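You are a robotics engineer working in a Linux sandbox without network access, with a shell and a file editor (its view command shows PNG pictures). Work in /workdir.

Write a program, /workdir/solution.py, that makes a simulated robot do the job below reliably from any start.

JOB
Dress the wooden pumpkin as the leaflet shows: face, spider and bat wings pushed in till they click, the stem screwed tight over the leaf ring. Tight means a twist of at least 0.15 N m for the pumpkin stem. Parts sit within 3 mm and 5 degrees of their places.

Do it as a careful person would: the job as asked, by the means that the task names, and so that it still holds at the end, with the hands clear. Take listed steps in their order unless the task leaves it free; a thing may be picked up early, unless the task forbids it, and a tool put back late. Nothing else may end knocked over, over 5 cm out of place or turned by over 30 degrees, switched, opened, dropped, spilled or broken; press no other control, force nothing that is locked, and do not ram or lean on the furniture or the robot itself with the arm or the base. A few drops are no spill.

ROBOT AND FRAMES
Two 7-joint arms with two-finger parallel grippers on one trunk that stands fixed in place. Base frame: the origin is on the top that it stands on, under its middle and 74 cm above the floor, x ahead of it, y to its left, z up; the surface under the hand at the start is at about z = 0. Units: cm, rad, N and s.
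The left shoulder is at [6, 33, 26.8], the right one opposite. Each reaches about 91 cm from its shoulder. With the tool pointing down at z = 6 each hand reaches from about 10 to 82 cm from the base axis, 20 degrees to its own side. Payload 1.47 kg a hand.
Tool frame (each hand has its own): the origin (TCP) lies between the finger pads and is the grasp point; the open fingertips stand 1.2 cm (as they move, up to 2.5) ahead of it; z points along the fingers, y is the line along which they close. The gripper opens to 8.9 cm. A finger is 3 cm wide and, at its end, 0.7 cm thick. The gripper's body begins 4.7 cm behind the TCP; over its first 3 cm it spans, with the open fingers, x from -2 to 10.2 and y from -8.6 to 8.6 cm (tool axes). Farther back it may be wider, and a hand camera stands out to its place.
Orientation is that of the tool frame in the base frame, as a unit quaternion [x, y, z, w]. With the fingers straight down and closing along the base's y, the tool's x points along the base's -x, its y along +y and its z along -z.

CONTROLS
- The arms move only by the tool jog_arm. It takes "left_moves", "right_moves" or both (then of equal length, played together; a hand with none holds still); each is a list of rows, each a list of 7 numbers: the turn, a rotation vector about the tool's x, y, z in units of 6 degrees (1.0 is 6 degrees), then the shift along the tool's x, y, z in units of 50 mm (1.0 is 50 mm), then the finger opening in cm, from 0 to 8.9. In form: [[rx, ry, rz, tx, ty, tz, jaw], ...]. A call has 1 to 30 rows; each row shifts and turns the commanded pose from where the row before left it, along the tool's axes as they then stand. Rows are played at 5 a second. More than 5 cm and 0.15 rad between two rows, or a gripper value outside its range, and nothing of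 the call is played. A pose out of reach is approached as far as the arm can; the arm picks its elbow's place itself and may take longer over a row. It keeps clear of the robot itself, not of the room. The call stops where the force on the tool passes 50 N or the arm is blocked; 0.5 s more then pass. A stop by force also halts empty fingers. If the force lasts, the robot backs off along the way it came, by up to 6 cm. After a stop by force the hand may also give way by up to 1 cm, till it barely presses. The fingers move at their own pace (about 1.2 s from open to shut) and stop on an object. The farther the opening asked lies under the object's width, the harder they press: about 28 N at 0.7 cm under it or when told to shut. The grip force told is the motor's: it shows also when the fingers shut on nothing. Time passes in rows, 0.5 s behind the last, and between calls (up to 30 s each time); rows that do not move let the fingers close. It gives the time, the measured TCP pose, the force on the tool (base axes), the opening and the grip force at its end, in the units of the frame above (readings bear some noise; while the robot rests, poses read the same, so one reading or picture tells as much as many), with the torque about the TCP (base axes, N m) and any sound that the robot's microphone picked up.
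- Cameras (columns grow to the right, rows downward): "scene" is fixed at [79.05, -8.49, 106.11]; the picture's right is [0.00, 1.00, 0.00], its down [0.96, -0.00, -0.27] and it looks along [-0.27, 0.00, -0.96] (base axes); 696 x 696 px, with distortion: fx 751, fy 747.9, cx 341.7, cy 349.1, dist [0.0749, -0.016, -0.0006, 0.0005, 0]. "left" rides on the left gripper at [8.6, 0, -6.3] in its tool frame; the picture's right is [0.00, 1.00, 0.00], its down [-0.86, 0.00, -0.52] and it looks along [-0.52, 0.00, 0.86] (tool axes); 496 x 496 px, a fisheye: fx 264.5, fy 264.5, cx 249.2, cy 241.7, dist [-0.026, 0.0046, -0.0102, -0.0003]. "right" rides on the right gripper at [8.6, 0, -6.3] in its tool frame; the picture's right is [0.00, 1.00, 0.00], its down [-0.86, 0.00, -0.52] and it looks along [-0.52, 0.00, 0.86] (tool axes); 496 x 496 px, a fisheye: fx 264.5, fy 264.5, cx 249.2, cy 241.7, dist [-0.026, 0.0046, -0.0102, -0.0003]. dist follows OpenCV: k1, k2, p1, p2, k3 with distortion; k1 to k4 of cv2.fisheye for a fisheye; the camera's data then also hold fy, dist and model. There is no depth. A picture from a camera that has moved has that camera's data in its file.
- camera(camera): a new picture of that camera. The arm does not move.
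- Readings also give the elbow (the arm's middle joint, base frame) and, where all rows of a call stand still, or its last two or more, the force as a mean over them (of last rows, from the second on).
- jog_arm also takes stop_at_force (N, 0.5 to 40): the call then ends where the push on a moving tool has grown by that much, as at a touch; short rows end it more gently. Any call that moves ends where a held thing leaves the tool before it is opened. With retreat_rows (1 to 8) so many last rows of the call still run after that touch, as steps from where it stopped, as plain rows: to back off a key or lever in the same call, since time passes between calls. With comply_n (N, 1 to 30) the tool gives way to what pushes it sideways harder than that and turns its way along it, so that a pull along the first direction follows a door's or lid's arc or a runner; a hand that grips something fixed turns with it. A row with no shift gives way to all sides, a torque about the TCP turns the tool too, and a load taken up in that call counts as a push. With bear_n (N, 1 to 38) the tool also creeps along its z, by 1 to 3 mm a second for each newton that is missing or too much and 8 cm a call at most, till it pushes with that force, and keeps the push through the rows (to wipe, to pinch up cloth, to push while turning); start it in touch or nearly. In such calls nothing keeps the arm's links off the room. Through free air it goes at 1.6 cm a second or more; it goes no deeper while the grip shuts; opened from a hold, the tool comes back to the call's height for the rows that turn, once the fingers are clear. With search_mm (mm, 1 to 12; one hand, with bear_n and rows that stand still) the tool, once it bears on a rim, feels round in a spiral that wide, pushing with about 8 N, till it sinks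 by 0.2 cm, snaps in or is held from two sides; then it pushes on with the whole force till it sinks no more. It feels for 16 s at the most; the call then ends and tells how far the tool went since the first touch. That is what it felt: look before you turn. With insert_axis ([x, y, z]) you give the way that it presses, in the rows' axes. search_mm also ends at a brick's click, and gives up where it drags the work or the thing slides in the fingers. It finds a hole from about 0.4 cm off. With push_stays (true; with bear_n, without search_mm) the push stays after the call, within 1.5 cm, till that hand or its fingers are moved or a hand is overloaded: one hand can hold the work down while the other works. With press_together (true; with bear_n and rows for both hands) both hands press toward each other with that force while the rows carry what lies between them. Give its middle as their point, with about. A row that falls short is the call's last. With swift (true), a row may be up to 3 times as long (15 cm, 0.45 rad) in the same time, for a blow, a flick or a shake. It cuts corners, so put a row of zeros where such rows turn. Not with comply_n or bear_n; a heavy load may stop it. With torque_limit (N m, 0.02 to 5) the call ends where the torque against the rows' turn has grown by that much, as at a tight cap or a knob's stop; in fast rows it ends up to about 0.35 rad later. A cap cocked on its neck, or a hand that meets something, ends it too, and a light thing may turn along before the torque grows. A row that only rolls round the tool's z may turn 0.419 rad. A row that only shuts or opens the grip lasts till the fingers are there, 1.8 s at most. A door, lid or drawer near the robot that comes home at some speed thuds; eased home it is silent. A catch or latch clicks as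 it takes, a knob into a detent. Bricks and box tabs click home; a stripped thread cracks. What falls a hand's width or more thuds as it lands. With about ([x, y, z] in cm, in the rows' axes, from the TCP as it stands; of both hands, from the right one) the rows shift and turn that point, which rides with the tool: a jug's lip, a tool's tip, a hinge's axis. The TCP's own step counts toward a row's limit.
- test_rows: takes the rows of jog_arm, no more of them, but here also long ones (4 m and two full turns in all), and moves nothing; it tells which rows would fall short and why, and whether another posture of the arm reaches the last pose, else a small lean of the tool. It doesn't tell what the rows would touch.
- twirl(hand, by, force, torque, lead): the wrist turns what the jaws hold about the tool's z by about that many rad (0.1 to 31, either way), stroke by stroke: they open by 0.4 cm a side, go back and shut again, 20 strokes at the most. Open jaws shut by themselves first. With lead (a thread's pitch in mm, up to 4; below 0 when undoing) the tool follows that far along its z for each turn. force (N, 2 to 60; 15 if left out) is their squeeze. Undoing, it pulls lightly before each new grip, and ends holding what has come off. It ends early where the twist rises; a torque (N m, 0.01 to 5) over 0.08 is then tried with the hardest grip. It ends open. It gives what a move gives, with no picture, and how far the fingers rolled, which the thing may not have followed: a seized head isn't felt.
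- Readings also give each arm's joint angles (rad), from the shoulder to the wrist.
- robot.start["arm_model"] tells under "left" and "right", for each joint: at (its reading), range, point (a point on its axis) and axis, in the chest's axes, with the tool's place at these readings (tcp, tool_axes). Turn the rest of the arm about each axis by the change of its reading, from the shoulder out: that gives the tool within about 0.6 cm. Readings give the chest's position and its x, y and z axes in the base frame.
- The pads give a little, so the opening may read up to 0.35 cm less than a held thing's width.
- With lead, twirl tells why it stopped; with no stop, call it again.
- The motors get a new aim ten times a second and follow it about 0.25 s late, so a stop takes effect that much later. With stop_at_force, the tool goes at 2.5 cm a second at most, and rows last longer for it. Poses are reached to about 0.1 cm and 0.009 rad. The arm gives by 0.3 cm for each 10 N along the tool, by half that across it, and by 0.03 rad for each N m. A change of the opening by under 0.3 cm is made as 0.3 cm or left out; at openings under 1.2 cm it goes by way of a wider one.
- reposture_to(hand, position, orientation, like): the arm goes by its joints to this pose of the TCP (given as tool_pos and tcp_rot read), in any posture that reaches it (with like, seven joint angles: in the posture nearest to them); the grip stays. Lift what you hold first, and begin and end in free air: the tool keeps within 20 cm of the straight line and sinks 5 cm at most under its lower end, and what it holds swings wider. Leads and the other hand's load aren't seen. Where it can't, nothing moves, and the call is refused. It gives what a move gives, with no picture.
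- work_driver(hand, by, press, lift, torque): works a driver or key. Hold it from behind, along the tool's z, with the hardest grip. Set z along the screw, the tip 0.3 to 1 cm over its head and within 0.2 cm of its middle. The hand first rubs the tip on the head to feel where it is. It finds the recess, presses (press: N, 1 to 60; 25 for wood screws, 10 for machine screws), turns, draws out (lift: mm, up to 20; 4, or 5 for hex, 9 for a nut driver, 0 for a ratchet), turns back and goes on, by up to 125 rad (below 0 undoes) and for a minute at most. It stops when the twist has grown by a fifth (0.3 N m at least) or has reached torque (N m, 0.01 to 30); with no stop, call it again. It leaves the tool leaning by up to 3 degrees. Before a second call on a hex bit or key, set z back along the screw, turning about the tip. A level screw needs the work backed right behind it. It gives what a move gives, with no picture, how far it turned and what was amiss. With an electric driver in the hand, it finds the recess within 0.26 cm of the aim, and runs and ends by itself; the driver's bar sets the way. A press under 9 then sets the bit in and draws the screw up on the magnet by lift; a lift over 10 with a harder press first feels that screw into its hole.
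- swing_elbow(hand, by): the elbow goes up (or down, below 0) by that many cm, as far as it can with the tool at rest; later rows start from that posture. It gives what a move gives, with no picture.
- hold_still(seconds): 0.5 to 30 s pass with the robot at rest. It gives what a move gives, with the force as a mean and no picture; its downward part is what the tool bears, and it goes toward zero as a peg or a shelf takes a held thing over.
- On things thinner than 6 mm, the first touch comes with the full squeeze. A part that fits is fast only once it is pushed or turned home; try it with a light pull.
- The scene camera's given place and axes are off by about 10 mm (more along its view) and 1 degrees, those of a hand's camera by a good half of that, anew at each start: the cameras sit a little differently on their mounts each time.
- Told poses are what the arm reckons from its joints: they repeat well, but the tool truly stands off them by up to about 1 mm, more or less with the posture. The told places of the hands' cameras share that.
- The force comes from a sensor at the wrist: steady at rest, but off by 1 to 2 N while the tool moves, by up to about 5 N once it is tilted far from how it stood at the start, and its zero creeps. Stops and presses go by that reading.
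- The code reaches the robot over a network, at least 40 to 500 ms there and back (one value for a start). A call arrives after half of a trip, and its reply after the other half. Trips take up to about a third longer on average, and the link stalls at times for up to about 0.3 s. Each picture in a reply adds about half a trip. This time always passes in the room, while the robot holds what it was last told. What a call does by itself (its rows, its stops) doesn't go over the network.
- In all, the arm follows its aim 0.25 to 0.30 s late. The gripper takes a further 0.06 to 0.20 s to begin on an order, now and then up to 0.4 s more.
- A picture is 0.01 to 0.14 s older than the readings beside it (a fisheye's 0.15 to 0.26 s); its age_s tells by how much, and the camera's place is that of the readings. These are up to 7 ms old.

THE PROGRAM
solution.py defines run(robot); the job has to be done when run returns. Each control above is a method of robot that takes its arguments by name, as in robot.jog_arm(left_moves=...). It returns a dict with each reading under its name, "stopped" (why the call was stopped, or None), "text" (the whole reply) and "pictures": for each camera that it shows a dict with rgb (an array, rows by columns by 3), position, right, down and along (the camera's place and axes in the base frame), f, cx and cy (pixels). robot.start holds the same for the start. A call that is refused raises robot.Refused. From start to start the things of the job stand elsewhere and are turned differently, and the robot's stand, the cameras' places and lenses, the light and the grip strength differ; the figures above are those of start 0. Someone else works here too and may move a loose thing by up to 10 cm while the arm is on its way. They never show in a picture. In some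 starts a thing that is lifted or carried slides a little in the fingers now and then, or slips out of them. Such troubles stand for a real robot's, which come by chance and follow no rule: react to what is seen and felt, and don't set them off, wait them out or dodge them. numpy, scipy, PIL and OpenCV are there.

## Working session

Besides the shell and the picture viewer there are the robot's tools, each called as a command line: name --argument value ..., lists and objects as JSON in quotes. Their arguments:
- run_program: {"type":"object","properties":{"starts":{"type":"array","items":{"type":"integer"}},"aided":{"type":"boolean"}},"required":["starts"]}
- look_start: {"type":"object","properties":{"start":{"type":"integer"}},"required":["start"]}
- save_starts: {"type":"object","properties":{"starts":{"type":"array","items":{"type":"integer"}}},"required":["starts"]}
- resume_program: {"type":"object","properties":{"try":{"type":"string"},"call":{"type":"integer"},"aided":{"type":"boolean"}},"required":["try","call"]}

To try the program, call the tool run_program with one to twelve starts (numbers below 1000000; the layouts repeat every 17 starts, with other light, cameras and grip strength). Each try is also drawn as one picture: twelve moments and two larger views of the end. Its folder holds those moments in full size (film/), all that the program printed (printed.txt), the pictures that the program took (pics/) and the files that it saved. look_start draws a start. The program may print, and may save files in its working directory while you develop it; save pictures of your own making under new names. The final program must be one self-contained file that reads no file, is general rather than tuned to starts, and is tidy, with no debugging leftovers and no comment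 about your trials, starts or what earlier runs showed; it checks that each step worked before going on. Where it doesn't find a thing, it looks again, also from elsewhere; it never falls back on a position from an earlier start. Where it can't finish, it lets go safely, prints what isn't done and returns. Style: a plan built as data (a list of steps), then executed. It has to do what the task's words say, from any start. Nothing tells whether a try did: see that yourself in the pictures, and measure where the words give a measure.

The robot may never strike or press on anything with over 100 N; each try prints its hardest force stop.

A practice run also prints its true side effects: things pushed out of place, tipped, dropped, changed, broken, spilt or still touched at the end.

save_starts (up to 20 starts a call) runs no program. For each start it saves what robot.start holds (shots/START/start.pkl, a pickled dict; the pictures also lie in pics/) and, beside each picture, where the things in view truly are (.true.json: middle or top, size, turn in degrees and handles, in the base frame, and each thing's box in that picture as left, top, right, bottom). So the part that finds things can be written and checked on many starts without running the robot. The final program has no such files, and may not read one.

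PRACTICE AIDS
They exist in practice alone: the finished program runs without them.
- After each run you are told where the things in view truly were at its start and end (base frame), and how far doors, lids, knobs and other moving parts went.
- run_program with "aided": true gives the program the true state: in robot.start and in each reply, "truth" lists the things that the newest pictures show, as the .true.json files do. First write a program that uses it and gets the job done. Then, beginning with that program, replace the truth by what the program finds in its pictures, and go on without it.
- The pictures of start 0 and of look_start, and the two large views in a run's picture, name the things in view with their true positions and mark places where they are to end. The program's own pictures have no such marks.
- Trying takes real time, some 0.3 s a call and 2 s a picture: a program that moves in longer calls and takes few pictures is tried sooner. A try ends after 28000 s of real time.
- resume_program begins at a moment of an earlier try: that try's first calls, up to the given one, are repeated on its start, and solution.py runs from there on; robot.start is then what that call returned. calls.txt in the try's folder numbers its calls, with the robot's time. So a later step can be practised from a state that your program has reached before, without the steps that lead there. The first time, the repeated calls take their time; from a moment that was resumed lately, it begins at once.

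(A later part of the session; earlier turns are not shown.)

run_program --starts '[17,18,21,22,23,24,25,26,27,28,29,30]' --aided true

```text
start 17: the program ran to its end; ended at 1190 s after 594 calls; force stops 0; side effects: none; picture: runs/022_start17/film.png
truly, at the start (base frame, cm): wooden pumpkin middle [52.5, -3.6, 7.1], turned 76.0 degrees; pumpkin leaf ring middle [53.0, 18.5, 2.7], turned 90.0 degrees; pumpkin nose middle [57.7, -32.1, 2.1], turned 92.0 degrees; pumpkin mouth middle [29.8, 20.8, 1.2], turned 87.0 degrees; pumpkin eye middle [36.6, -24.4, 1.1], turned 163.0 degrees; pumpkin eye middle [65.3, 12.0, 1.5], turned 118.0 degrees; pumpkin stem middle [44.5, 18.5, 4.0], turned 90.0 degrees; toy spider middle [54.3, -45.3, 1.3], turned 65.0 degrees; bat wing middle [44.3, -32.6, 4.9], turned 92.0 degrees; bat wing middle [43.1, 28.5, 4.9], turned 90.0 degrees; left pumpkin parts board middle [51.6, -27.8, 1.1], turned 92.0 degrees; pumpkin leaflet middle [23.3, -4.8, 13.3], turned 90.0 degrees
truly, at the end (base frame, cm): wooden pumpkin middle [53.0, -4.2, 7.1], turned -102.0 degrees; pumpkin leaf ring middle [52.8, -4.1, 12.7], turned -46.0 degrees; pumpkin nose middle [47.6, -3.1, 7.5], turned -102.0 degrees; pumpkin mouth middle [46.1, -2.7, 5.0], turned -102.0 degrees; pumpkin eye middle [48.2, -6.2, 9.4], turned 110.0 degrees; pumpkin eye middle [49.4, -0.5, 9.4], turned -124.0 degrees; pumpkin stem middle [52.9, -4.2, 14.9], turned -176.0 degrees; toy spider middle [55.9, -9.3, 10.7], turned -179.0 degrees; bat wing middle [50.4, -14.0, 9.6], turned -12.0 degrees; bat wing middle [54.6, 5.8, 9.6], turned 168.0 degrees; orange t-shirt middle [33.3, 49.2, 3.3], its own corners (two of the hem, then the upper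 outer ends) [[38.8, 52.3, 0.6], [37.7, 45.7, 0.6], [35.2, 40.8, 0.8], [30.5, 51.6, 0.5]], the middle of its top edge [33.3, 43.0, 3.1], 21% lying open; left pumpkin parts board middle [51.6, -27.8, 1.1], turned 92.0 degrees; small laundry bin middle [34.5, 48.5, 3.8], turned 90.0 degrees; right pumpkin parts board middle [52.0, 23.0, 1.1], turned 90.0 degrees; pumpkin leaflet middle [23.3, -4.8, 13.3], turned 90.0 degrees
real 2980 s, in calls 2693 s, pictures 179

start 18: the program ran to its end; ended at 1326 s after 740 calls; force stops 0; side effects: none; picture: runs/022_start18/film.png
truly, at the start (base frame, cm): wooden pumpkin middle [48.6, -0.7, 7.1], turned 98.0 degrees; pumpkin leaf ring middle [53.0, 23.5, 2.7], turned 90.0 degrees; pumpkin nose middle [67.2, -23.6, 0.9], turned -122.0 degrees; pumpkin mouth middle [65.8, 38.9, 1.2], turned -176.0 degrees; pumpkin eye middle [60.6, -33.5, 1.1], turned 22.0 degrees; pumpkin eye middle [47.2, 16.3, 1.1], turned -134.0 degrees; pumpkin stem middle [44.5, 23.5, 4.0], turned 90.0 degrees; toy spider middle [42.7, -34.0, 1.3], turned 52.0 degrees; bat wing middle [44.6, -26.5, 4.9], turned 90.0 degrees; bat wing middle [43.1, 33.5, 4.9], turned 90.0 degrees; pumpkin leaflet middle [24.4, -3.5, 13.3], turned 90.0 degrees; left pumpkin parts board middle [52.0, -22.0, 1.1], turned 90.0 degrees; right pumpkin parts board middle [52.0, 28.0, 1.1], turned 90.0 degrees
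truly, at the end (base frame, cm): wooden pumpkin middle [48.3, 0.1, 7.1], turned -72.0 degrees; pumpkin leaf ring middle [48.1, 0.0, 12.7], turned -11.0 degrees; pumpkin nose middle [43.1, -1.6, 7.5], turned -73.0 degrees; pumpkin mouth middle [41.6, -2.0, 5.0], turned -72.0 degrees; pumpkin eye middle [43.3, 1.5, 9.4], turned -145.0 degrees; pumpkin eye middle [45.1, -4.0, 9.4], turned -56.0 degrees; pumpkin stem middle [48.2, 0.1, 14.9], turned 0.0 degrees; toy spider middle [53.3, -2.9, 10.7], turned 62.0 degrees; bat wing middle [50.9, -9.7, 9.6], turned 18.0 degrees; bat wing middle [44.8, 9.6, 9.6], turned -162.0 degrees; right pumpkin parts board middle [52.0, 28.0, 1.1], turned 90.0 degrees; orange t-shirt middle [33.3, 54.2, 3.3], its own corners (two of the hem, then the upper outer ends) [[38.8, 57.3, 0.6], [37.7, 50.7, 0.6], [35.2, 45.8, 0.8], [30.5, 56.6, 0.5]], the middle of its top edge [33.3, 48.0, 3.1], 21% lying open; small laundry bin middle [34.5, 53.5, 3.8], turned 90.0 degrees; left pumpkin parts board middle [52.0, -22.0, 1.1], turned 90.0 degrees; pumpkin leaflet middle [24.4, -3.5, 13.3], turned 90.0 degrees
Setback: the spider does not go in.
real 3588 s, in calls 3264 s, pictures 220

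start 21: the program ran to its end; ended at 1230 s after 624 calls; force stops 0; side effects: none; picture: runs/022_start21/film.png
truly, at the start (base frame, cm): wooden pumpkin middle [46.8, 10.3, 7.1], turned -93.0 degrees; pumpkin leaf ring middle [53.7, 29.7, 2.7], turned 93.0 degrees; pumpkin nose middle [66.5, -28.6, 0.9], turned -17.0 degrees; pumpkin mouth middle [61.2, 30.1, 2.1], turned 93.0 degrees; pumpkin eye middle [64.0, -6.1, 1.5], turned -115.0 degrees; pumpkin eye middle [33.8, 28.0, 1.5], turned -172.0 degrees; pumpkin stem middle [45.3, 29.2, 4.0], turned 93.0 degrees; toy spider middle [53.2, -4.4, 1.3], turned -50.0 degrees; bat wing middle [44.2, -24.4, 4.9], turned 91.0 degrees; bat wing middle [43.3, 39.1, 4.9], turned 93.0 degrees; left pumpkin parts board middle [51.5, -19.8, 1.1], turned 91.0 degrees; pumpkin leaflet middle [23.3, 1.7, 13.3], turned 83.0 degrees; right pumpkin parts board middle [52.5, 34.1, 1.1], turned 93.0 degrees
truly, at the end (base frame, cm): wooden pumpkin middle [47.2, 9.9, 7.1], turned -96.0 degrees; pumpkin leaf ring middle [47.1, 9.9, 12.7], turned -36.0 degrees; pumpkin nose middle [41.8, 10.5, 7.5], turned -96.0 degrees; pumpkin mouth middle [40.2, 10.6, 5.0], turned -96.0 degrees; pumpkin eye middle [43.3, 13.2, 9.4], turned 65.0 degrees; pumpkin eye middle [42.7, 7.5, 9.4], turned -89.0 degrees; pumpkin stem middle [47.2, 9.9, 14.9], turned 114.0 degrees; toy spider middle [50.7, 5.1, 10.7], turned 43.0 degrees; bat wing middle [45.7, -0.1, 9.6], turned -6.0 degrees; bat wing middle [47.8, 20.0, 9.6], turned 174.0 degrees; right pumpkin parts board middle [52.5, 34.1, 1.1], turned 93.0 degrees; left pumpkin parts board middle [51.5, -19.8, 1.1], turned 91.0 degrees; orange t-shirt middle [33.3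, 59.2, 3.3], its own corners (two of the hem, then the upper outer ends) [[38.8, 62.3, 0.6], [37.7, 55.7, 0.6], [35.2, 50.8, 0.8], [30.5, 61.6, 0.5]], the middle of its top edge [33.3, 53.0, 3.1], 21% lying open; small laundry bin middle [34.5, 58.5, 3.8], turned 90.0 degrees
real 3291 s, in calls 2986 s, pictures 171

start 22: the program ran to its end; ended at 1160 s after 609 calls; force stops 0; side effects: none; picture: runs/022_start22/film.png
truly, at the start (base frame, cm): wooden pumpkin middle [55.5, 6.4, 7.1], turned 43.0 degrees; pumpkin leaf ring middle [50.9, 26.0, 2.7], turned 88.0 degrees; pumpkin nose middle [37.9, -6.8, 0.9], turned 145.0 degrees; pumpkin mouth middle [58.4, 25.8, 2.1], turned 88.0 degrees; pumpkin eye middle [62.2, -29.5, 1.4], turned -7.0 degrees; pumpkin eye middle [57.7, 35.9, 2.1], turned 88.0 degrees; pumpkin stem middle [42.4, 26.3, 4.0], turned 88.0 degrees; toy spider middle [51.0, -12.5, 2.4], turned 90.0 degrees; bat wing middle [44.6, -21.5, 4.9], turned 90.0 degrees; bat wing middle [41.3, 36.3, 4.9], turned 88.0 degrees; pumpkin leaflet middle [20.9, -0.2, 13.3], turned 80.0 degrees; left pumpkin parts board middle [52.0, -17.0, 1.1], turned 90.0 degrees; right pumpkin parts board middle [50.1, 30.6, 1.1], turned 88.0 degrees
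truly, at the end (base frame, cm): wooden pumpkin middle [54.4, 6.4, 7.1], turned -110.0 degrees; pumpkin leaf ring middle [54.2, 6.4, 12.7], turned 24.0 degrees; pumpkin nose middle [49.2, 8.3, 7.5], turned -110.0 degrees; pumpkin mouth middle [47.8, 8.8, 5.0], turned -110.0 degrees; pumpkin eye middle [51.3, 10.6, 9.4], turned -137.0 degrees; pumpkin eye middle [49.4, 5.2, 9.4], turned 110.0 degrees; pumpkin stem middle [54.3, 6.4, 14.9], turned 154.0 degrees; toy spider middle [56.5, 1.0, 10.7], turned 25.0 degrees; bat wing middle [50.4, -2.9, 9.6], turned -20.0 degrees; bat wing middle [57.4, 16.1, 9.6], turned 160.0 degrees; right pumpkin parts board middle [50.1, 30.6, 1.1], turned 88.0 degrees; left pumpkin parts board middle [52.0, -17.0, 1.1], turned 90.0 degrees; orange t-shirt middle [33.3, 59.2, 3.3], its own corners (two of the hem, then the upper outer ends) [[38.8, 62.3, 0.6], [37.7, 55.7, 0.6], [35.2, 50.8, 0.8], [30.5, 61.6, 0.5]], the middle of its top edge [33.3, 53.0, 3.1], 21% lying open; small laundry bin middle [34.5, 58.5, 3.8], turned 90.0 degrees
Setback: the wing does not go in.
real 3190 s, in calls 2878 s, pictures 182

start 23: the program ran to its end; ended at 1370 s after 740 calls; force stops 0; side effects: none; picture: runs/022_start23/film.png
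truly, at the start (base frame, cm): wooden pumpkin middle [56.5, -3.5, 7.1], turned 164.0 degrees; pumpkin leaf ring middle [53.4, 16.9, 2.7], turned 101.0 degrees; pumpkin nose middle [58.0, -31.5, 2.1], turned 90.0 degrees; pumpkin mouth middle [58.7, 37.9, 1.5], turned -180.0 degrees; pumpkin eye middle [60.0, -22.5, 2.1], turned 90.0 degrees; pumpkin eye middle [52.0, 34.5, 1.4], turned 8.0 degrees; pumpkin stem middle [45.1, 15.3, 4.0], turned 101.0 degrees; toy spider middle [44.0, -8.5, 1.3], turned -176.0 degrees; bat wing middle [44.6, -31.5, 4.9], turned 90.0 degrees; bat wing middle [41.9, 24.9, 4.9], turned 101.0 degrees; pumpkin leaflet middle [23.1, -8.4, 13.3], turned 88.0 degrees; left pumpkin parts board middle [52.0, -27.0, 1.1], turned 90.0 degrees
truly, at the end (base frame, cm): wooden pumpkin middle [60.9, -6.8, 7.1], turned -104.0 degrees; pumpkin leaf ring middle [60.9, -6.8, 12.7], turned 143.0 degrees; pumpkin nose middle [55.6, -5.5, 7.5], turned -104.0 degrees; pumpkin mouth middle [54.1, -5.1, 5.0], turned -103.0 degrees; pumpkin eye middle [57.5, -3.0, 9.4], turned -25.0 degrees; pumpkin eye middle [56.1, -8.6, 9.4], turned -4.0 degrees; pumpkin stem middle [60.9, -6.8, 14.9], turned 13.0 degrees; toy spider middle [63.7, -12.0, 10.7], turned 31.0 degrees; bat wing middle [58.1, -16.5, 9.6], turned -14.0 degrees; bat wing middle [62.8, 3.2, 9.6], turned 166.0 degrees; orange t-shirt middle [33.3, 49.2, 3.3], its own corners (two of the hem, then the upper outer ends) [[38.8, 52.3, 0.6], [37.7, 45.7, 0.6], [35.2, 40.8, 0.8], [30.5, 51.6, 0.5]], the middle of its top edge [33.3, 43.0, 3.1], 21% lying open; small laundry bin middle [34.5, 48.5, 3.8], turned 90.0 degrees; left pumpkin parts board middle [52.0, -27.0, 1.1], turned 90.0 degrees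; right pumpkin parts board middle [51.6, 21.1, 1.1], turned 101.0 degrees; pumpkin leaflet middle [24.2, -10.0, 13.3], turned 94.0 degrees
Setback: the pumpkin was not between the fingers.
Setback: the right arm was stopped on its way.
Setback: the right arm was stopped on its way.
Setback: the right arm was stopped on its way.
Setback: the right arm was stopped on its way.
Setback: the spider does not go in.
real 3446 s, in calls 2984 s, pictures 213

start 24: the program ran to its end; ended at 1166 s after 660 calls; force stops 1, the hardest at 50 N; side effects: none; picture: runs/022_start24/film.png
truly, at the start (base frame, cm): wooden pumpkin middle [49.2, -4.2, 7.1], turned -80.0 degrees; pumpkin leaf ring middle [55.3, 16.4, 2.7], turned 104.0 degrees; pumpkin nose middle [57.7, -32.5, 2.1], turned 85.0 degrees; pumpkin mouth middle [62.5, 18.2, 2.1], turned 104.0 degrees; pumpkin eye middle [68.9, -11.1, 1.1], turned 8.0 degrees; pumpkin eye middle [68.9, 34.0, 1.5], turned 136.0 degrees; pumpkin stem middle [47.0, 14.3, 4.0], turned 104.0 degrees; toy spider middle [37.1, -28.3, 1.3], turned 99.0 degrees; bat wing middle [44.3, -31.4, 4.9], turned 85.0 degrees; bat wing middle [43.2, 23.7, 4.9], turned 104.0 degrees; left pumpkin parts board middle [52.1, -27.5, 1.1], turned 85.0 degrees; right pumpkin parts board middle [53.2, 20.5, 1.1], turned 104.0 degrees; pumpkin leaflet middle [24.1, -3.2, 13.3], turned 91.0 degrees
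truly, at the end (base frame, cm): wooden pumpkin middle [49.5, -4.3, 7.1], turned 93.0 degrees; pumpkin leaf ring middle [49.6, -4.3, 12.7], turned -78.0 degrees; pumpkin nose middle [55.0, -4.0, 7.5], turned 93.0 degrees; pumpkin mouth middle [56.6, -3.9, 5.0], turned 93.0 degrees; pumpkin eye middle [54.0, -7.0, 9.4], turned -125.0 degrees; pumpkin eye middle [53.6, -1.2, 9.4], turned 41.0 degrees; pumpkin stem middle [49.6, -4.3, 14.9], turned -15.0 degrees; toy spider middle [45.4, -0.2, 10.7], turned -133.0 degrees; bat wing middle [49.4, 5.8, 9.6], turned -177.0 degrees; bat wing middle [50.6, -14.4, 9.6], turned 3.0 degrees; orange t-shirt middle [33.3, 49.2, 3.3], its own corners (two of the hem, then the upper outer ends) [[38.8, 52.3, 0.6], [37.7, 45.7, 0.6], [35.2, 40.8, 0.8], [30.5, 51.6, 0.5]], the middle of its top edge [33.3, 43.0, 3.1], 21% lying open; small laundry bin middle [34.5, 48.5, 3.8], turned 90.0 degrees; left pumpkin parts board middle [52.1, -27.5, 1.1], turned 85.0 degrees; right pumpkin parts board middle [53.2, 20.5, 1.1], turned 104.0 degrees
Setback: the left arm finds no free way.
real 2976 s, in calls 2656 s, pictures 184

start 25: the program ran to its end; ended at 1536 s after 780 calls; force stops 0; side effects: none; picture: runs/022_start25/film.png
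truly, at the start (base frame, cm): wooden pumpkin middle [45.7, 0.1, 7.1], turned 0.0 degrees; pumpkin leaf ring middle [53.0, 18.5, 2.7], turned 90.0 degrees; pumpkin nose middle [56.2, -13.7, 0.9], turned -148.0 degrees; pumpkin mouth middle [48.3, 36.3, 1.0], turned -2.0 degrees; pumpkin eye middle [68.5, -20.6, 1.4], turned -92.0 degrees; pumpkin eye middle [64.3, 34.0, 1.5], turned 4.0 degrees; pumpkin stem middle [44.5, 18.5, 4.0], turned 90.0 degrees; toy spider middle [37.2, -32.3, 1.3], turned -109.0 degrees; bat wing middle [44.6, -31.5, 4.9], turned 90.0 degrees; bat wing middle [43.1, 28.5, 4.9], turned 90.0 degrees; pumpkin leaflet middle [21.8, 0.5, 13.3], turned 93.0 degrees; left pumpkin parts board middle [52.0, -27.0, 1.1], turned 90.0 degrees; right pumpkin parts board middle [52.0, 23.0, 1.1], turned 90.0 degrees
truly, at the end (base frame, cm): wooden pumpkin middle [45.8, 0.2, 7.1], turned 140.0 degrees; pumpkin leaf ring middle [45.9, 0.3, 12.7], turned -160.0 degrees; pumpkin nose middle [49.3, 4.5, 7.5], turned 140.0 degrees; pumpkin mouth middle [50.3, 5.7, 5.0], turned 140.0 degrees; pumpkin eye middle [50.8, 1.7, 9.4], turned -72.0 degrees; pumpkin eye middle [46.3, 5.4, 9.4], turned -43.0 degrees; pumpkin stem middle [45.9, 0.3, 14.9], turned 7.0 degrees; toy spider middle [40.0, 0.0, 10.7], turned -87.0 degrees; bat wing middle [53.5, -25.1, 4.0], turned 9.0 degrees; bat wing middle [57.0, 5.9, 0.6], turned 108.0 degrees; orange t-shirt middle [33.3, 49.2, 3.3], its own corners (two of the hem, then the upper outer ends) [[38.8, 52.3, 0.6], [37.7, 45.7, 0.6], [35.2, 40.8, 0.8], [30.5, 51.6, 0.5]], the middle of its top edge [33.3, 43.0, 3.1], 21% lying open; small laundry bin middle [34.5, 48.5, 3.8], turned 90.0 degrees; left pumpkin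 parts board middle [52.0, -27.0, 1.1], turned 90.0 degrees; right pumpkin parts board middle [52.0, 23.0, 1.1], turned 90.0 degrees
Setback: the nose has moved.
Setback: the nose is not where it was.
Setback: the spider has slipped out.
Setback: the pumpkin is not where it was.
Setback: the wing has fallen out of its hole.
Setback: the pumpkin is not where it was.
Setback: the fingers had no room round the wing.
Setback: the fingers had no room round the wing.
Not done: push the first wing in.
Not done: push the second wing in.
Not done: make sure that the stem is still tight after serving as a handle.
real 3684 s, in calls 3280 s, pictures 229

start 26: the program ran to its end; ended at 1531 s after 691 calls; force stops 0; side effects: none; picture: runs/022_start26/film.png
truly, at the start (base frame, cm): wooden pumpkin middle [57.0, -2.6, 7.1], turned 6.0 degrees; pumpkin leaf ring middle [53.3, 20.0, 2.7], turned 91.0 degrees; pumpkin nose middle [61.6, -38.9, 0.9], turned 22.0 degrees; pumpkin mouth middle [60.8, 20.2, 2.1], turned 91.0 degrees; pumpkin eye middle [47.7, -42.4, 1.5], turned 162.0 degrees; pumpkin eye middle [48.1, 9.0, 1.5], turned -133.0 degrees; pumpkin stem middle [44.8, 19.8, 4.0], turned 91.0 degrees; toy spider middle [37.4, -23.1, 1.3], turned -140.0 degrees; bat wing middle [44.9, -30.3, 4.9], turned 89.0 degrees; bat wing middle [43.2, 29.8, 4.9], turned 91.0 degrees; right pumpkin parts board middle [52.2, 24.5, 1.1], turned 91.0 degrees; left pumpkin parts board middle [52.4, -25.9, 1.1], turned 89.0 degrees; pumpkin leaflet middle [21.6, 3.2, 13.3], turned 77.0 degrees
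truly, at the end (base frame, cm): wooden pumpkin middle [56.9, -2.6, 7.1], turned 72.0 degrees; pumpkin leaf ring middle [57.0, -2.6, 12.7], turned -169.0 degrees; pumpkin nose middle [62.1, -4.3, 7.5], turned 72.0 degrees; pumpkin mouth middle [63.6, -4.8, 5.0], turned 72.0 degrees; pumpkin eye middle [61.8, -1.2, 9.4], turned -96.0 degrees; pumpkin eye middle [60.0, -6.7, 9.4], turned 14.0 degrees; pumpkin stem middle [56.9, -2.6, 14.9], turned -149.0 degrees; toy spider middle [54.5, 2.8, 10.7], turned -166.0 degrees; bat wing middle [54.2, -12.4, 9.6], turned -18.0 degrees; bat wing middle [60.5, 6.9, 9.6], turned 162.0 degrees; orange t-shirt middle [33.3, 49.2, 3.3], its own corners (two of the hem, then the upper outer ends) [[38.8, 52.3, 0.6], [37.7, 45.7, 0.6], [35.2, 40.8, 0.8], [30.5, 51.6, 0.5]], the middle of its top edge [33.3, 43.0, 3.1], 21% lying open; small laundry bin middle [34.5, 48.5, 3.8], turned 90.0 degrees; left pumpkin parts board middle [52.4, -25.9, 1.1], turned 89.0 degrees; right pumpkin parts board middle [52.2, 24.5, 1.1], turned 91.0 degrees
Setback: the stem has slipped out.
real 4137 s, in calls 3768 s, pictures 211

start 27: the program ran to its end; ended at 1304 s after 667 calls; force stops 0; side effects: none; picture: runs/022_start27/film.png
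truly, at the start (base frame, cm): wooden pumpkin middle [55.2, 7.7, 7.1], turned -112.0 degrees; pumpkin leaf ring middle [53.0, 28.5, 2.7], turned 90.0 degrees; pumpkin nose middle [67.2, -20.0, 0.9], turned -118.0 degrees; pumpkin mouth middle [66.9, 41.5, 1.2], turned -78.0 degrees; pumpkin eye middle [57.6, -5.3, 1.5], turned 32.0 degrees; pumpkin eye middle [47.9, 49.0, 1.5], turned 93.0 degrees; pumpkin stem middle [44.5, 28.5, 4.0], turned 90.0 degrees; toy spider middle [49.4, -5.6, 1.3], turned -2.0 degrees; bat wing middle [44.3, -26.4, 4.9], turned 91.0 degrees; bat wing middle [43.1, 38.5, 4.9], turned 90.0 degrees; left pumpkin parts board middle [51.6, -21.8, 1.1], turned 91.0 degrees; pumpkin leaflet middle [22.8, 2.5, 13.3], turned 79.0 degrees
truly, at the end (base frame, cm): wooden pumpkin middle [55.4, 7.9, 7.1], turned -66.0 degrees; pumpkin leaf ring middle [55.2, 7.8, 12.7], turned -6.0 degrees; pumpkin nose middle [50.4, 5.7, 7.5], turned -66.0 degrees; pumpkin mouth middle [49.0, 5.0, 5.0], turned -66.0 degrees; pumpkin eye middle [50.3, 8.8, 9.4], turned 30.0 degrees; pumpkin eye middle [52.7, 3.5, 9.4], turned 100.0 degrees; pumpkin stem middle [55.3, 7.9, 14.9], turned -170.0 degrees; toy spider middle [60.8, 5.5, 10.7], turned 66.0 degrees; bat wing middle [59.1, -1.5, 9.6], turned 24.0 degrees; bat wing middle [50.8, 16.9, 9.6], turned -156.0 degrees; right pumpkin parts board middle [52.0, 33.0, 1.1], turned 90.0 degrees; left pumpkin parts board middle [51.6, -21.8, 1.1], turned 91.0 degrees; orange t-shirt middle [33.3, 59.2, 3.3], its own corners (two of the hem, then the upper outer ends) [[38.8, 62.3, 0.6], [37.7, 55.7, 0.6], [35.2, 50.8, 0.8], [30.5, 61.6, 0.5]], the middle of its top edge [33.3, 53.0, 3.1], 21% lying open; small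 laundry bin middle [34.5, 58.5, 3.8], turned 90.0 degrees
real 3456 s, in calls 3135 s, pictures 188

start 28: the program did not end by itself; ended at 1189 s after 689 calls; force stops 0; side effects: pumpkin spider is still touched; picture: runs/022_start28/film.png
truly, at the start (base frame, cm): wooden pumpkin middle [48.1, 3.0, 7.1], turned 30.0 degrees; pumpkin leaf ring middle [47.2, 25.1, 2.7], turned 87.0 degrees; pumpkin nose middle [53.6, -10.4, 0.9], turned 99.0 degrees; pumpkin mouth middle [54.7, 24.8, 2.1], turned 87.0 degrees; pumpkin eye middle [34.8, -6.5, 1.5], turned 167.0 degrees; pumpkin eye middle [61.5, 35.7, 1.1], turned 98.0 degrees; pumpkin stem middle [38.7, 25.5, 4.0], turned 87.0 degrees; toy spider middle [32.0, -28.6, 1.3], turned 26.0 degrees; bat wing middle [39.6, -26.5, 4.9], turned 90.0 degrees; bat wing middle [37.8, 35.5, 4.9], turned 88.0 degrees; left pumpkin parts board middle [47.0, -22.0, 1.1], turned 90.0 degrees; pumpkin leaflet middle [19.4, -2.7, 13.3], turned 88.0 degrees; right pumpkin parts board middle [46.4, 29.6, 1.1], turned 88.0 degrees
truly, at the end (base frame, cm): wooden pumpkin middle [48.0, 3.6, 7.1], turned 6.0 degrees; pumpkin leaf ring middle [48.1, 3.5, 12.7], turned 67.0 degrees; pumpkin nose middle [48.6, -1.9, 7.5], turned 6.0 degrees; pumpkin mouth middle [48.7, -3.4, 5.0], turned 7.0 degrees; pumpkin eye middle [45.6, -1.0, 9.4], turned 45.0 degrees; pumpkin eye middle [51.3, -0.3, 9.4], turned 0.0 degrees; pumpkin stem middle [48.0, 3.5, 14.9], turned -106.0 degrees; toy spider middle [25.2, -28.1, 6.8], turned -93.0 degrees; bat wing middle [39.6, -26.5, 4.9], turned 90.0 degrees; bat wing middle [37.8, 35.5, 4.9], turned 88.0 degrees; left pumpkin parts board middle [47.0, -22.0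, 1.1], turned 90.0 degrees; pumpkin leaflet middle [19.6, -1.7, 13.3], turned 87.0 degrees
Setback: the right hand missed the mouth.
Setback: the right hand missed the mouth.
Setback: the mouth does not go in.
Setback: the spider has moved.
Setback: the spider is not where it was.

start 29: the program ran to its end; ended at 271 s after 124 calls; force stops 3, the hardest at 51 N; side effects: none; picture: runs/022_start29/film.png
truly, at the start (base frame, cm): wooden pumpkin middle [49.0, 3.0, 7.1], turned 90.0 degrees; pumpkin leaf ring middle [53.0, 23.5, 2.7], turned 90.0 degrees; pumpkin nose middle [62.3, -33.7, 0.9], turned 17.0 degrees; pumpkin mouth middle [43.9, 40.1, 1.2], turned 20.0 degrees; pumpkin eye middle [59.9, -10.5, 1.5], turned 36.0 degrees; pumpkin eye middle [65.4, 38.9, 1.5], turned -135.0 degrees; pumpkin stem middle [44.5, 23.5, 4.0], turned 90.0 degrees; toy spider middle [37.2, -13.8, 1.3], turned 72.0 degrees; bat wing middle [44.6, -26.5, 4.9], turned 90.0 degrees; bat wing middle [43.1, 33.5, 4.9], turned 90.0 degrees; pumpkin leaflet middle [21.2, -6.1, 13.3], turned 88.0 degrees; left pumpkin parts board middle [52.0, -22.0, 1.1], turned 90.0 degrees; right pumpkin parts board middle [52.0, 28.0, 1.1], turned 90.0 degrees
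truly, at the end (base frame, cm): wooden pumpkin middle [49.0, 3.0, 7.1], turned 90.0 degrees; pumpkin leaf ring middle [53.0, 23.5, 2.7], turned 90.0 degrees; pumpkin nose middle [64.9, -33.0, 0.9], turned 22.0 degrees; pumpkin mouth middle [43.9, 40.1, 1.2], turned 20.0 degrees; pumpkin eye middle [59.9, -10.5, 1.5], turned 36.0 degrees; pumpkin eye middle [65.4, 38.9, 1.5], turned -135.0 degrees; pumpkin stem middle [44.5, 23.5, 4.0], turned 90.0 degrees; toy spider middle [37.2, -13.8, 1.3], turned 72.0 degrees; bat wing middle [44.6, -26.4, 4.9], turned 90.0 degrees; bat wing middle [43.1, 33.5, 4.9], turned 90.0 degrees; right pumpkin parts board middle [52.0, 28.0, 1.1], turned 90.0 degrees; orange t-shirt middle [33.3, 54.2, 3.3], its own corners (two of the hem, then the upper outer ends) [[38.8, 57.3, 0.6], [37.7, 50.7, 0.6], [35.2, 45.8, 0.8], [30.5, 56.6, 0.5]], the middle of its top edge [33.3, 48.0, 3.1], 21% lying open; small laundry bin middle [34.5, 53.5, 3.8], turned 90.0 degrees; left pumpkin parts board middle [51.9, -21.8, 1.1], turned 91.0 degrees; pumpkin leaflet middle [21.2, -6.1, 13.3], turned 88.0 degrees
Setback: the fingers missed the nose.
Setback: the fingers missed the nose.
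Setback: the fingers missed the nose.
Setback: the fingers missed the nose.
Setback: the fingers missed the nose.
Not done: push the nose in.
Not done: push the mouth in.
Not done: push the first eye in.
Not done: push the second eye in.
Not done: lay the leaf ring over the stud.
Not done: set the stem on its thread.
Not done: screw the stem tight.
Not done: push the spider in.
Not done: push the first wing in.
Not done: push the second wing in.
Not done: make sure that the stem is still tight after serving as a handle.
real 494 s, in calls 276 s, pictures 36

start 30: the program ran to its end; ended at 1538 s after 711 calls; force stops 0; side effects: none; picture: runs/022_start30/film.png
truly, at the start (base frame, cm): wooden pumpkin middle [49.8, -0.2, 7.1], turned -61.0 degrees; pumpkin leaf ring middle [53.0, 18.5, 2.7], turned 90.0 degrees; pumpkin nose middle [58.0, -31.5, 2.1], turned 90.0 degrees; pumpkin mouth middle [60.5, 18.5, 2.1], turned 90.0 degrees; pumpkin eye middle [46.4, -42.7, 1.5], turned -16.0 degrees; pumpkin eye middle [33.7, 33.1, 1.1], turned -97.0 degrees; pumpkin stem middle [44.5, 18.5, 4.0], turned 90.0 degrees; toy spider middle [54.0, -15.3, 1.3], turned 58.0 degrees; bat wing middle [44.6, -31.5, 4.9], turned 90.0 degrees; bat wing middle [43.1, 28.5, 4.9], turned 90.0 degrees; pumpkin leaflet middle [20.2, -7.4, 13.3], turned 91.0 degrees; left pumpkin parts board middle [52.0, -27.0, 1.1], turned 90.0 degrees
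truly, at the end (base frame, cm): wooden pumpkin middle [57.0, -1.0, 7.1], turned -90.0 degrees; pumpkin leaf ring middle [57.0, -1.0, 12.7], turned 30.0 degrees; pumpkin nose middle [51.5, -1.0, 7.5], turned -90.0 degrees; pumpkin mouth middle [50.0, -1.0, 5.0], turned -90.0 degrees; pumpkin eye middle [52.7, 1.9, 9.4], turned -25.0 degrees; pumpkin eye middle [52.8, -3.9, 9.4], turned -109.0 degrees; pumpkin stem middle [56.9, -1.0, 14.9], turned 175.0 degrees; toy spider middle [60.9, -5.4, 10.7], turned 45.0 degrees; bat wing middle [56.6, -11.1, 9.6], turned 0.0 degrees; bat wing middle [56.5, 9.1, 9.6], turned -179.0 degrees; orange t-shirt middle [33.3, 49.2, 3.3], its own corners (two of the hem, then the upper outer ends) [[38.8, 52.3, 0.6], [37.7, 45.7, 0.6], [35.2, 40.8, 0.8], [30.5, 51.6, 0.5]], the middle of its top edge [33.3, 43.0, 3.1], 21% lying open; small laundry bin middle [34.5, 48.5, 3.8], turned 90.0 degrees; left pumpkin parts board middle [52.0, -27.0, 1.1], turned 90.0 degrees; right pumpkin parts board middle [52.0, 23.0, 1.1], turned 90.0 degrees; pumpkin leaflet middle [20.2, -7.4, 13.3], turned 91.0 degrees
Setback: the pumpkin was not between the fingers.
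real 3699 s, in calls 3394 s, pictures 193
```

```bash
cd /workdir; ls dev; wc -l dev/m*.py; ls runs | tail -20
```

```text
a1.py
a10.py
a11.py
a12.py
a13.py
a14.py
a15.py
a16.py
a17.py
a18.py
a19.py
a2.py
a20.py
a21.py
a22.py
a23.py
a24.py
a25.py
a26.py
a27.py
a28.py
a29.py
a3.py
a30.py
a31.py
a32.py
a33.py
a34.py
a4.py
a40.py
a41.py
a42.py
a43.py
a44.py
a45.py
a46.py
a5.py
a6.py
a7.py
a8.py
a9.py
b.sh
bak1
base0.py
c13.pkl
cal0.py
col.npy
col2.pkl
dev9.py
devwrap.py
e1.py
e10.py
e11.py
e12.py
e13.py
e14.py
e2.py
e20.py
e21.py
e3.py
e4.py
e5.py
e6.py
e7.py
e8.py
e9.py
ed.py
f.sh
fake.py
fake2.py
furn.pkl
head0.py
id1.pkl
id2.pkl
k0.py
kin0.py
l.sh
layouts.pkl
m00_head.py
m10_geom.py
m20_shapes.py
m25_toy.py
m30_view.py
m35_find.py
m40_arm.py
m45_grip.py
m50_rig.py
m60_scout.py
m70_carry.py
m80_dress.py
m90_run.py
mont.py
mounts.pkl
o1.txt
o2.txt
old_m30.txt
sift.pkl
t0.py
t1.py
t2.py
truth.py
view0.py
x9.py
    18 dev/m00_head.py
   108 dev/m10_geom.py
   123 dev/m20_shapes.py
   106 dev/m25_toy.py
   311 dev/m30_view.py
   229 dev/m35_find.py
   138 dev/m40_arm.py
   119 dev/m45_grip.py
   271 dev/m50_rig.py
   172 dev/m60_scout.py
   183 dev/m70_carry.py
   326 dev/m80_dress.py
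    29 dev/m90_run.py
    13 dev/mont.py
  2146 total
019_start33
020_start18
020_start19
020_start29
021_start17
021_start19
021_start20
021_start21
022_start17
022_start18
022_start21
022_start22
022_start23
022_start24
022_start25
022_start26
022_start27
022_start28
022_start29
022_start30
```

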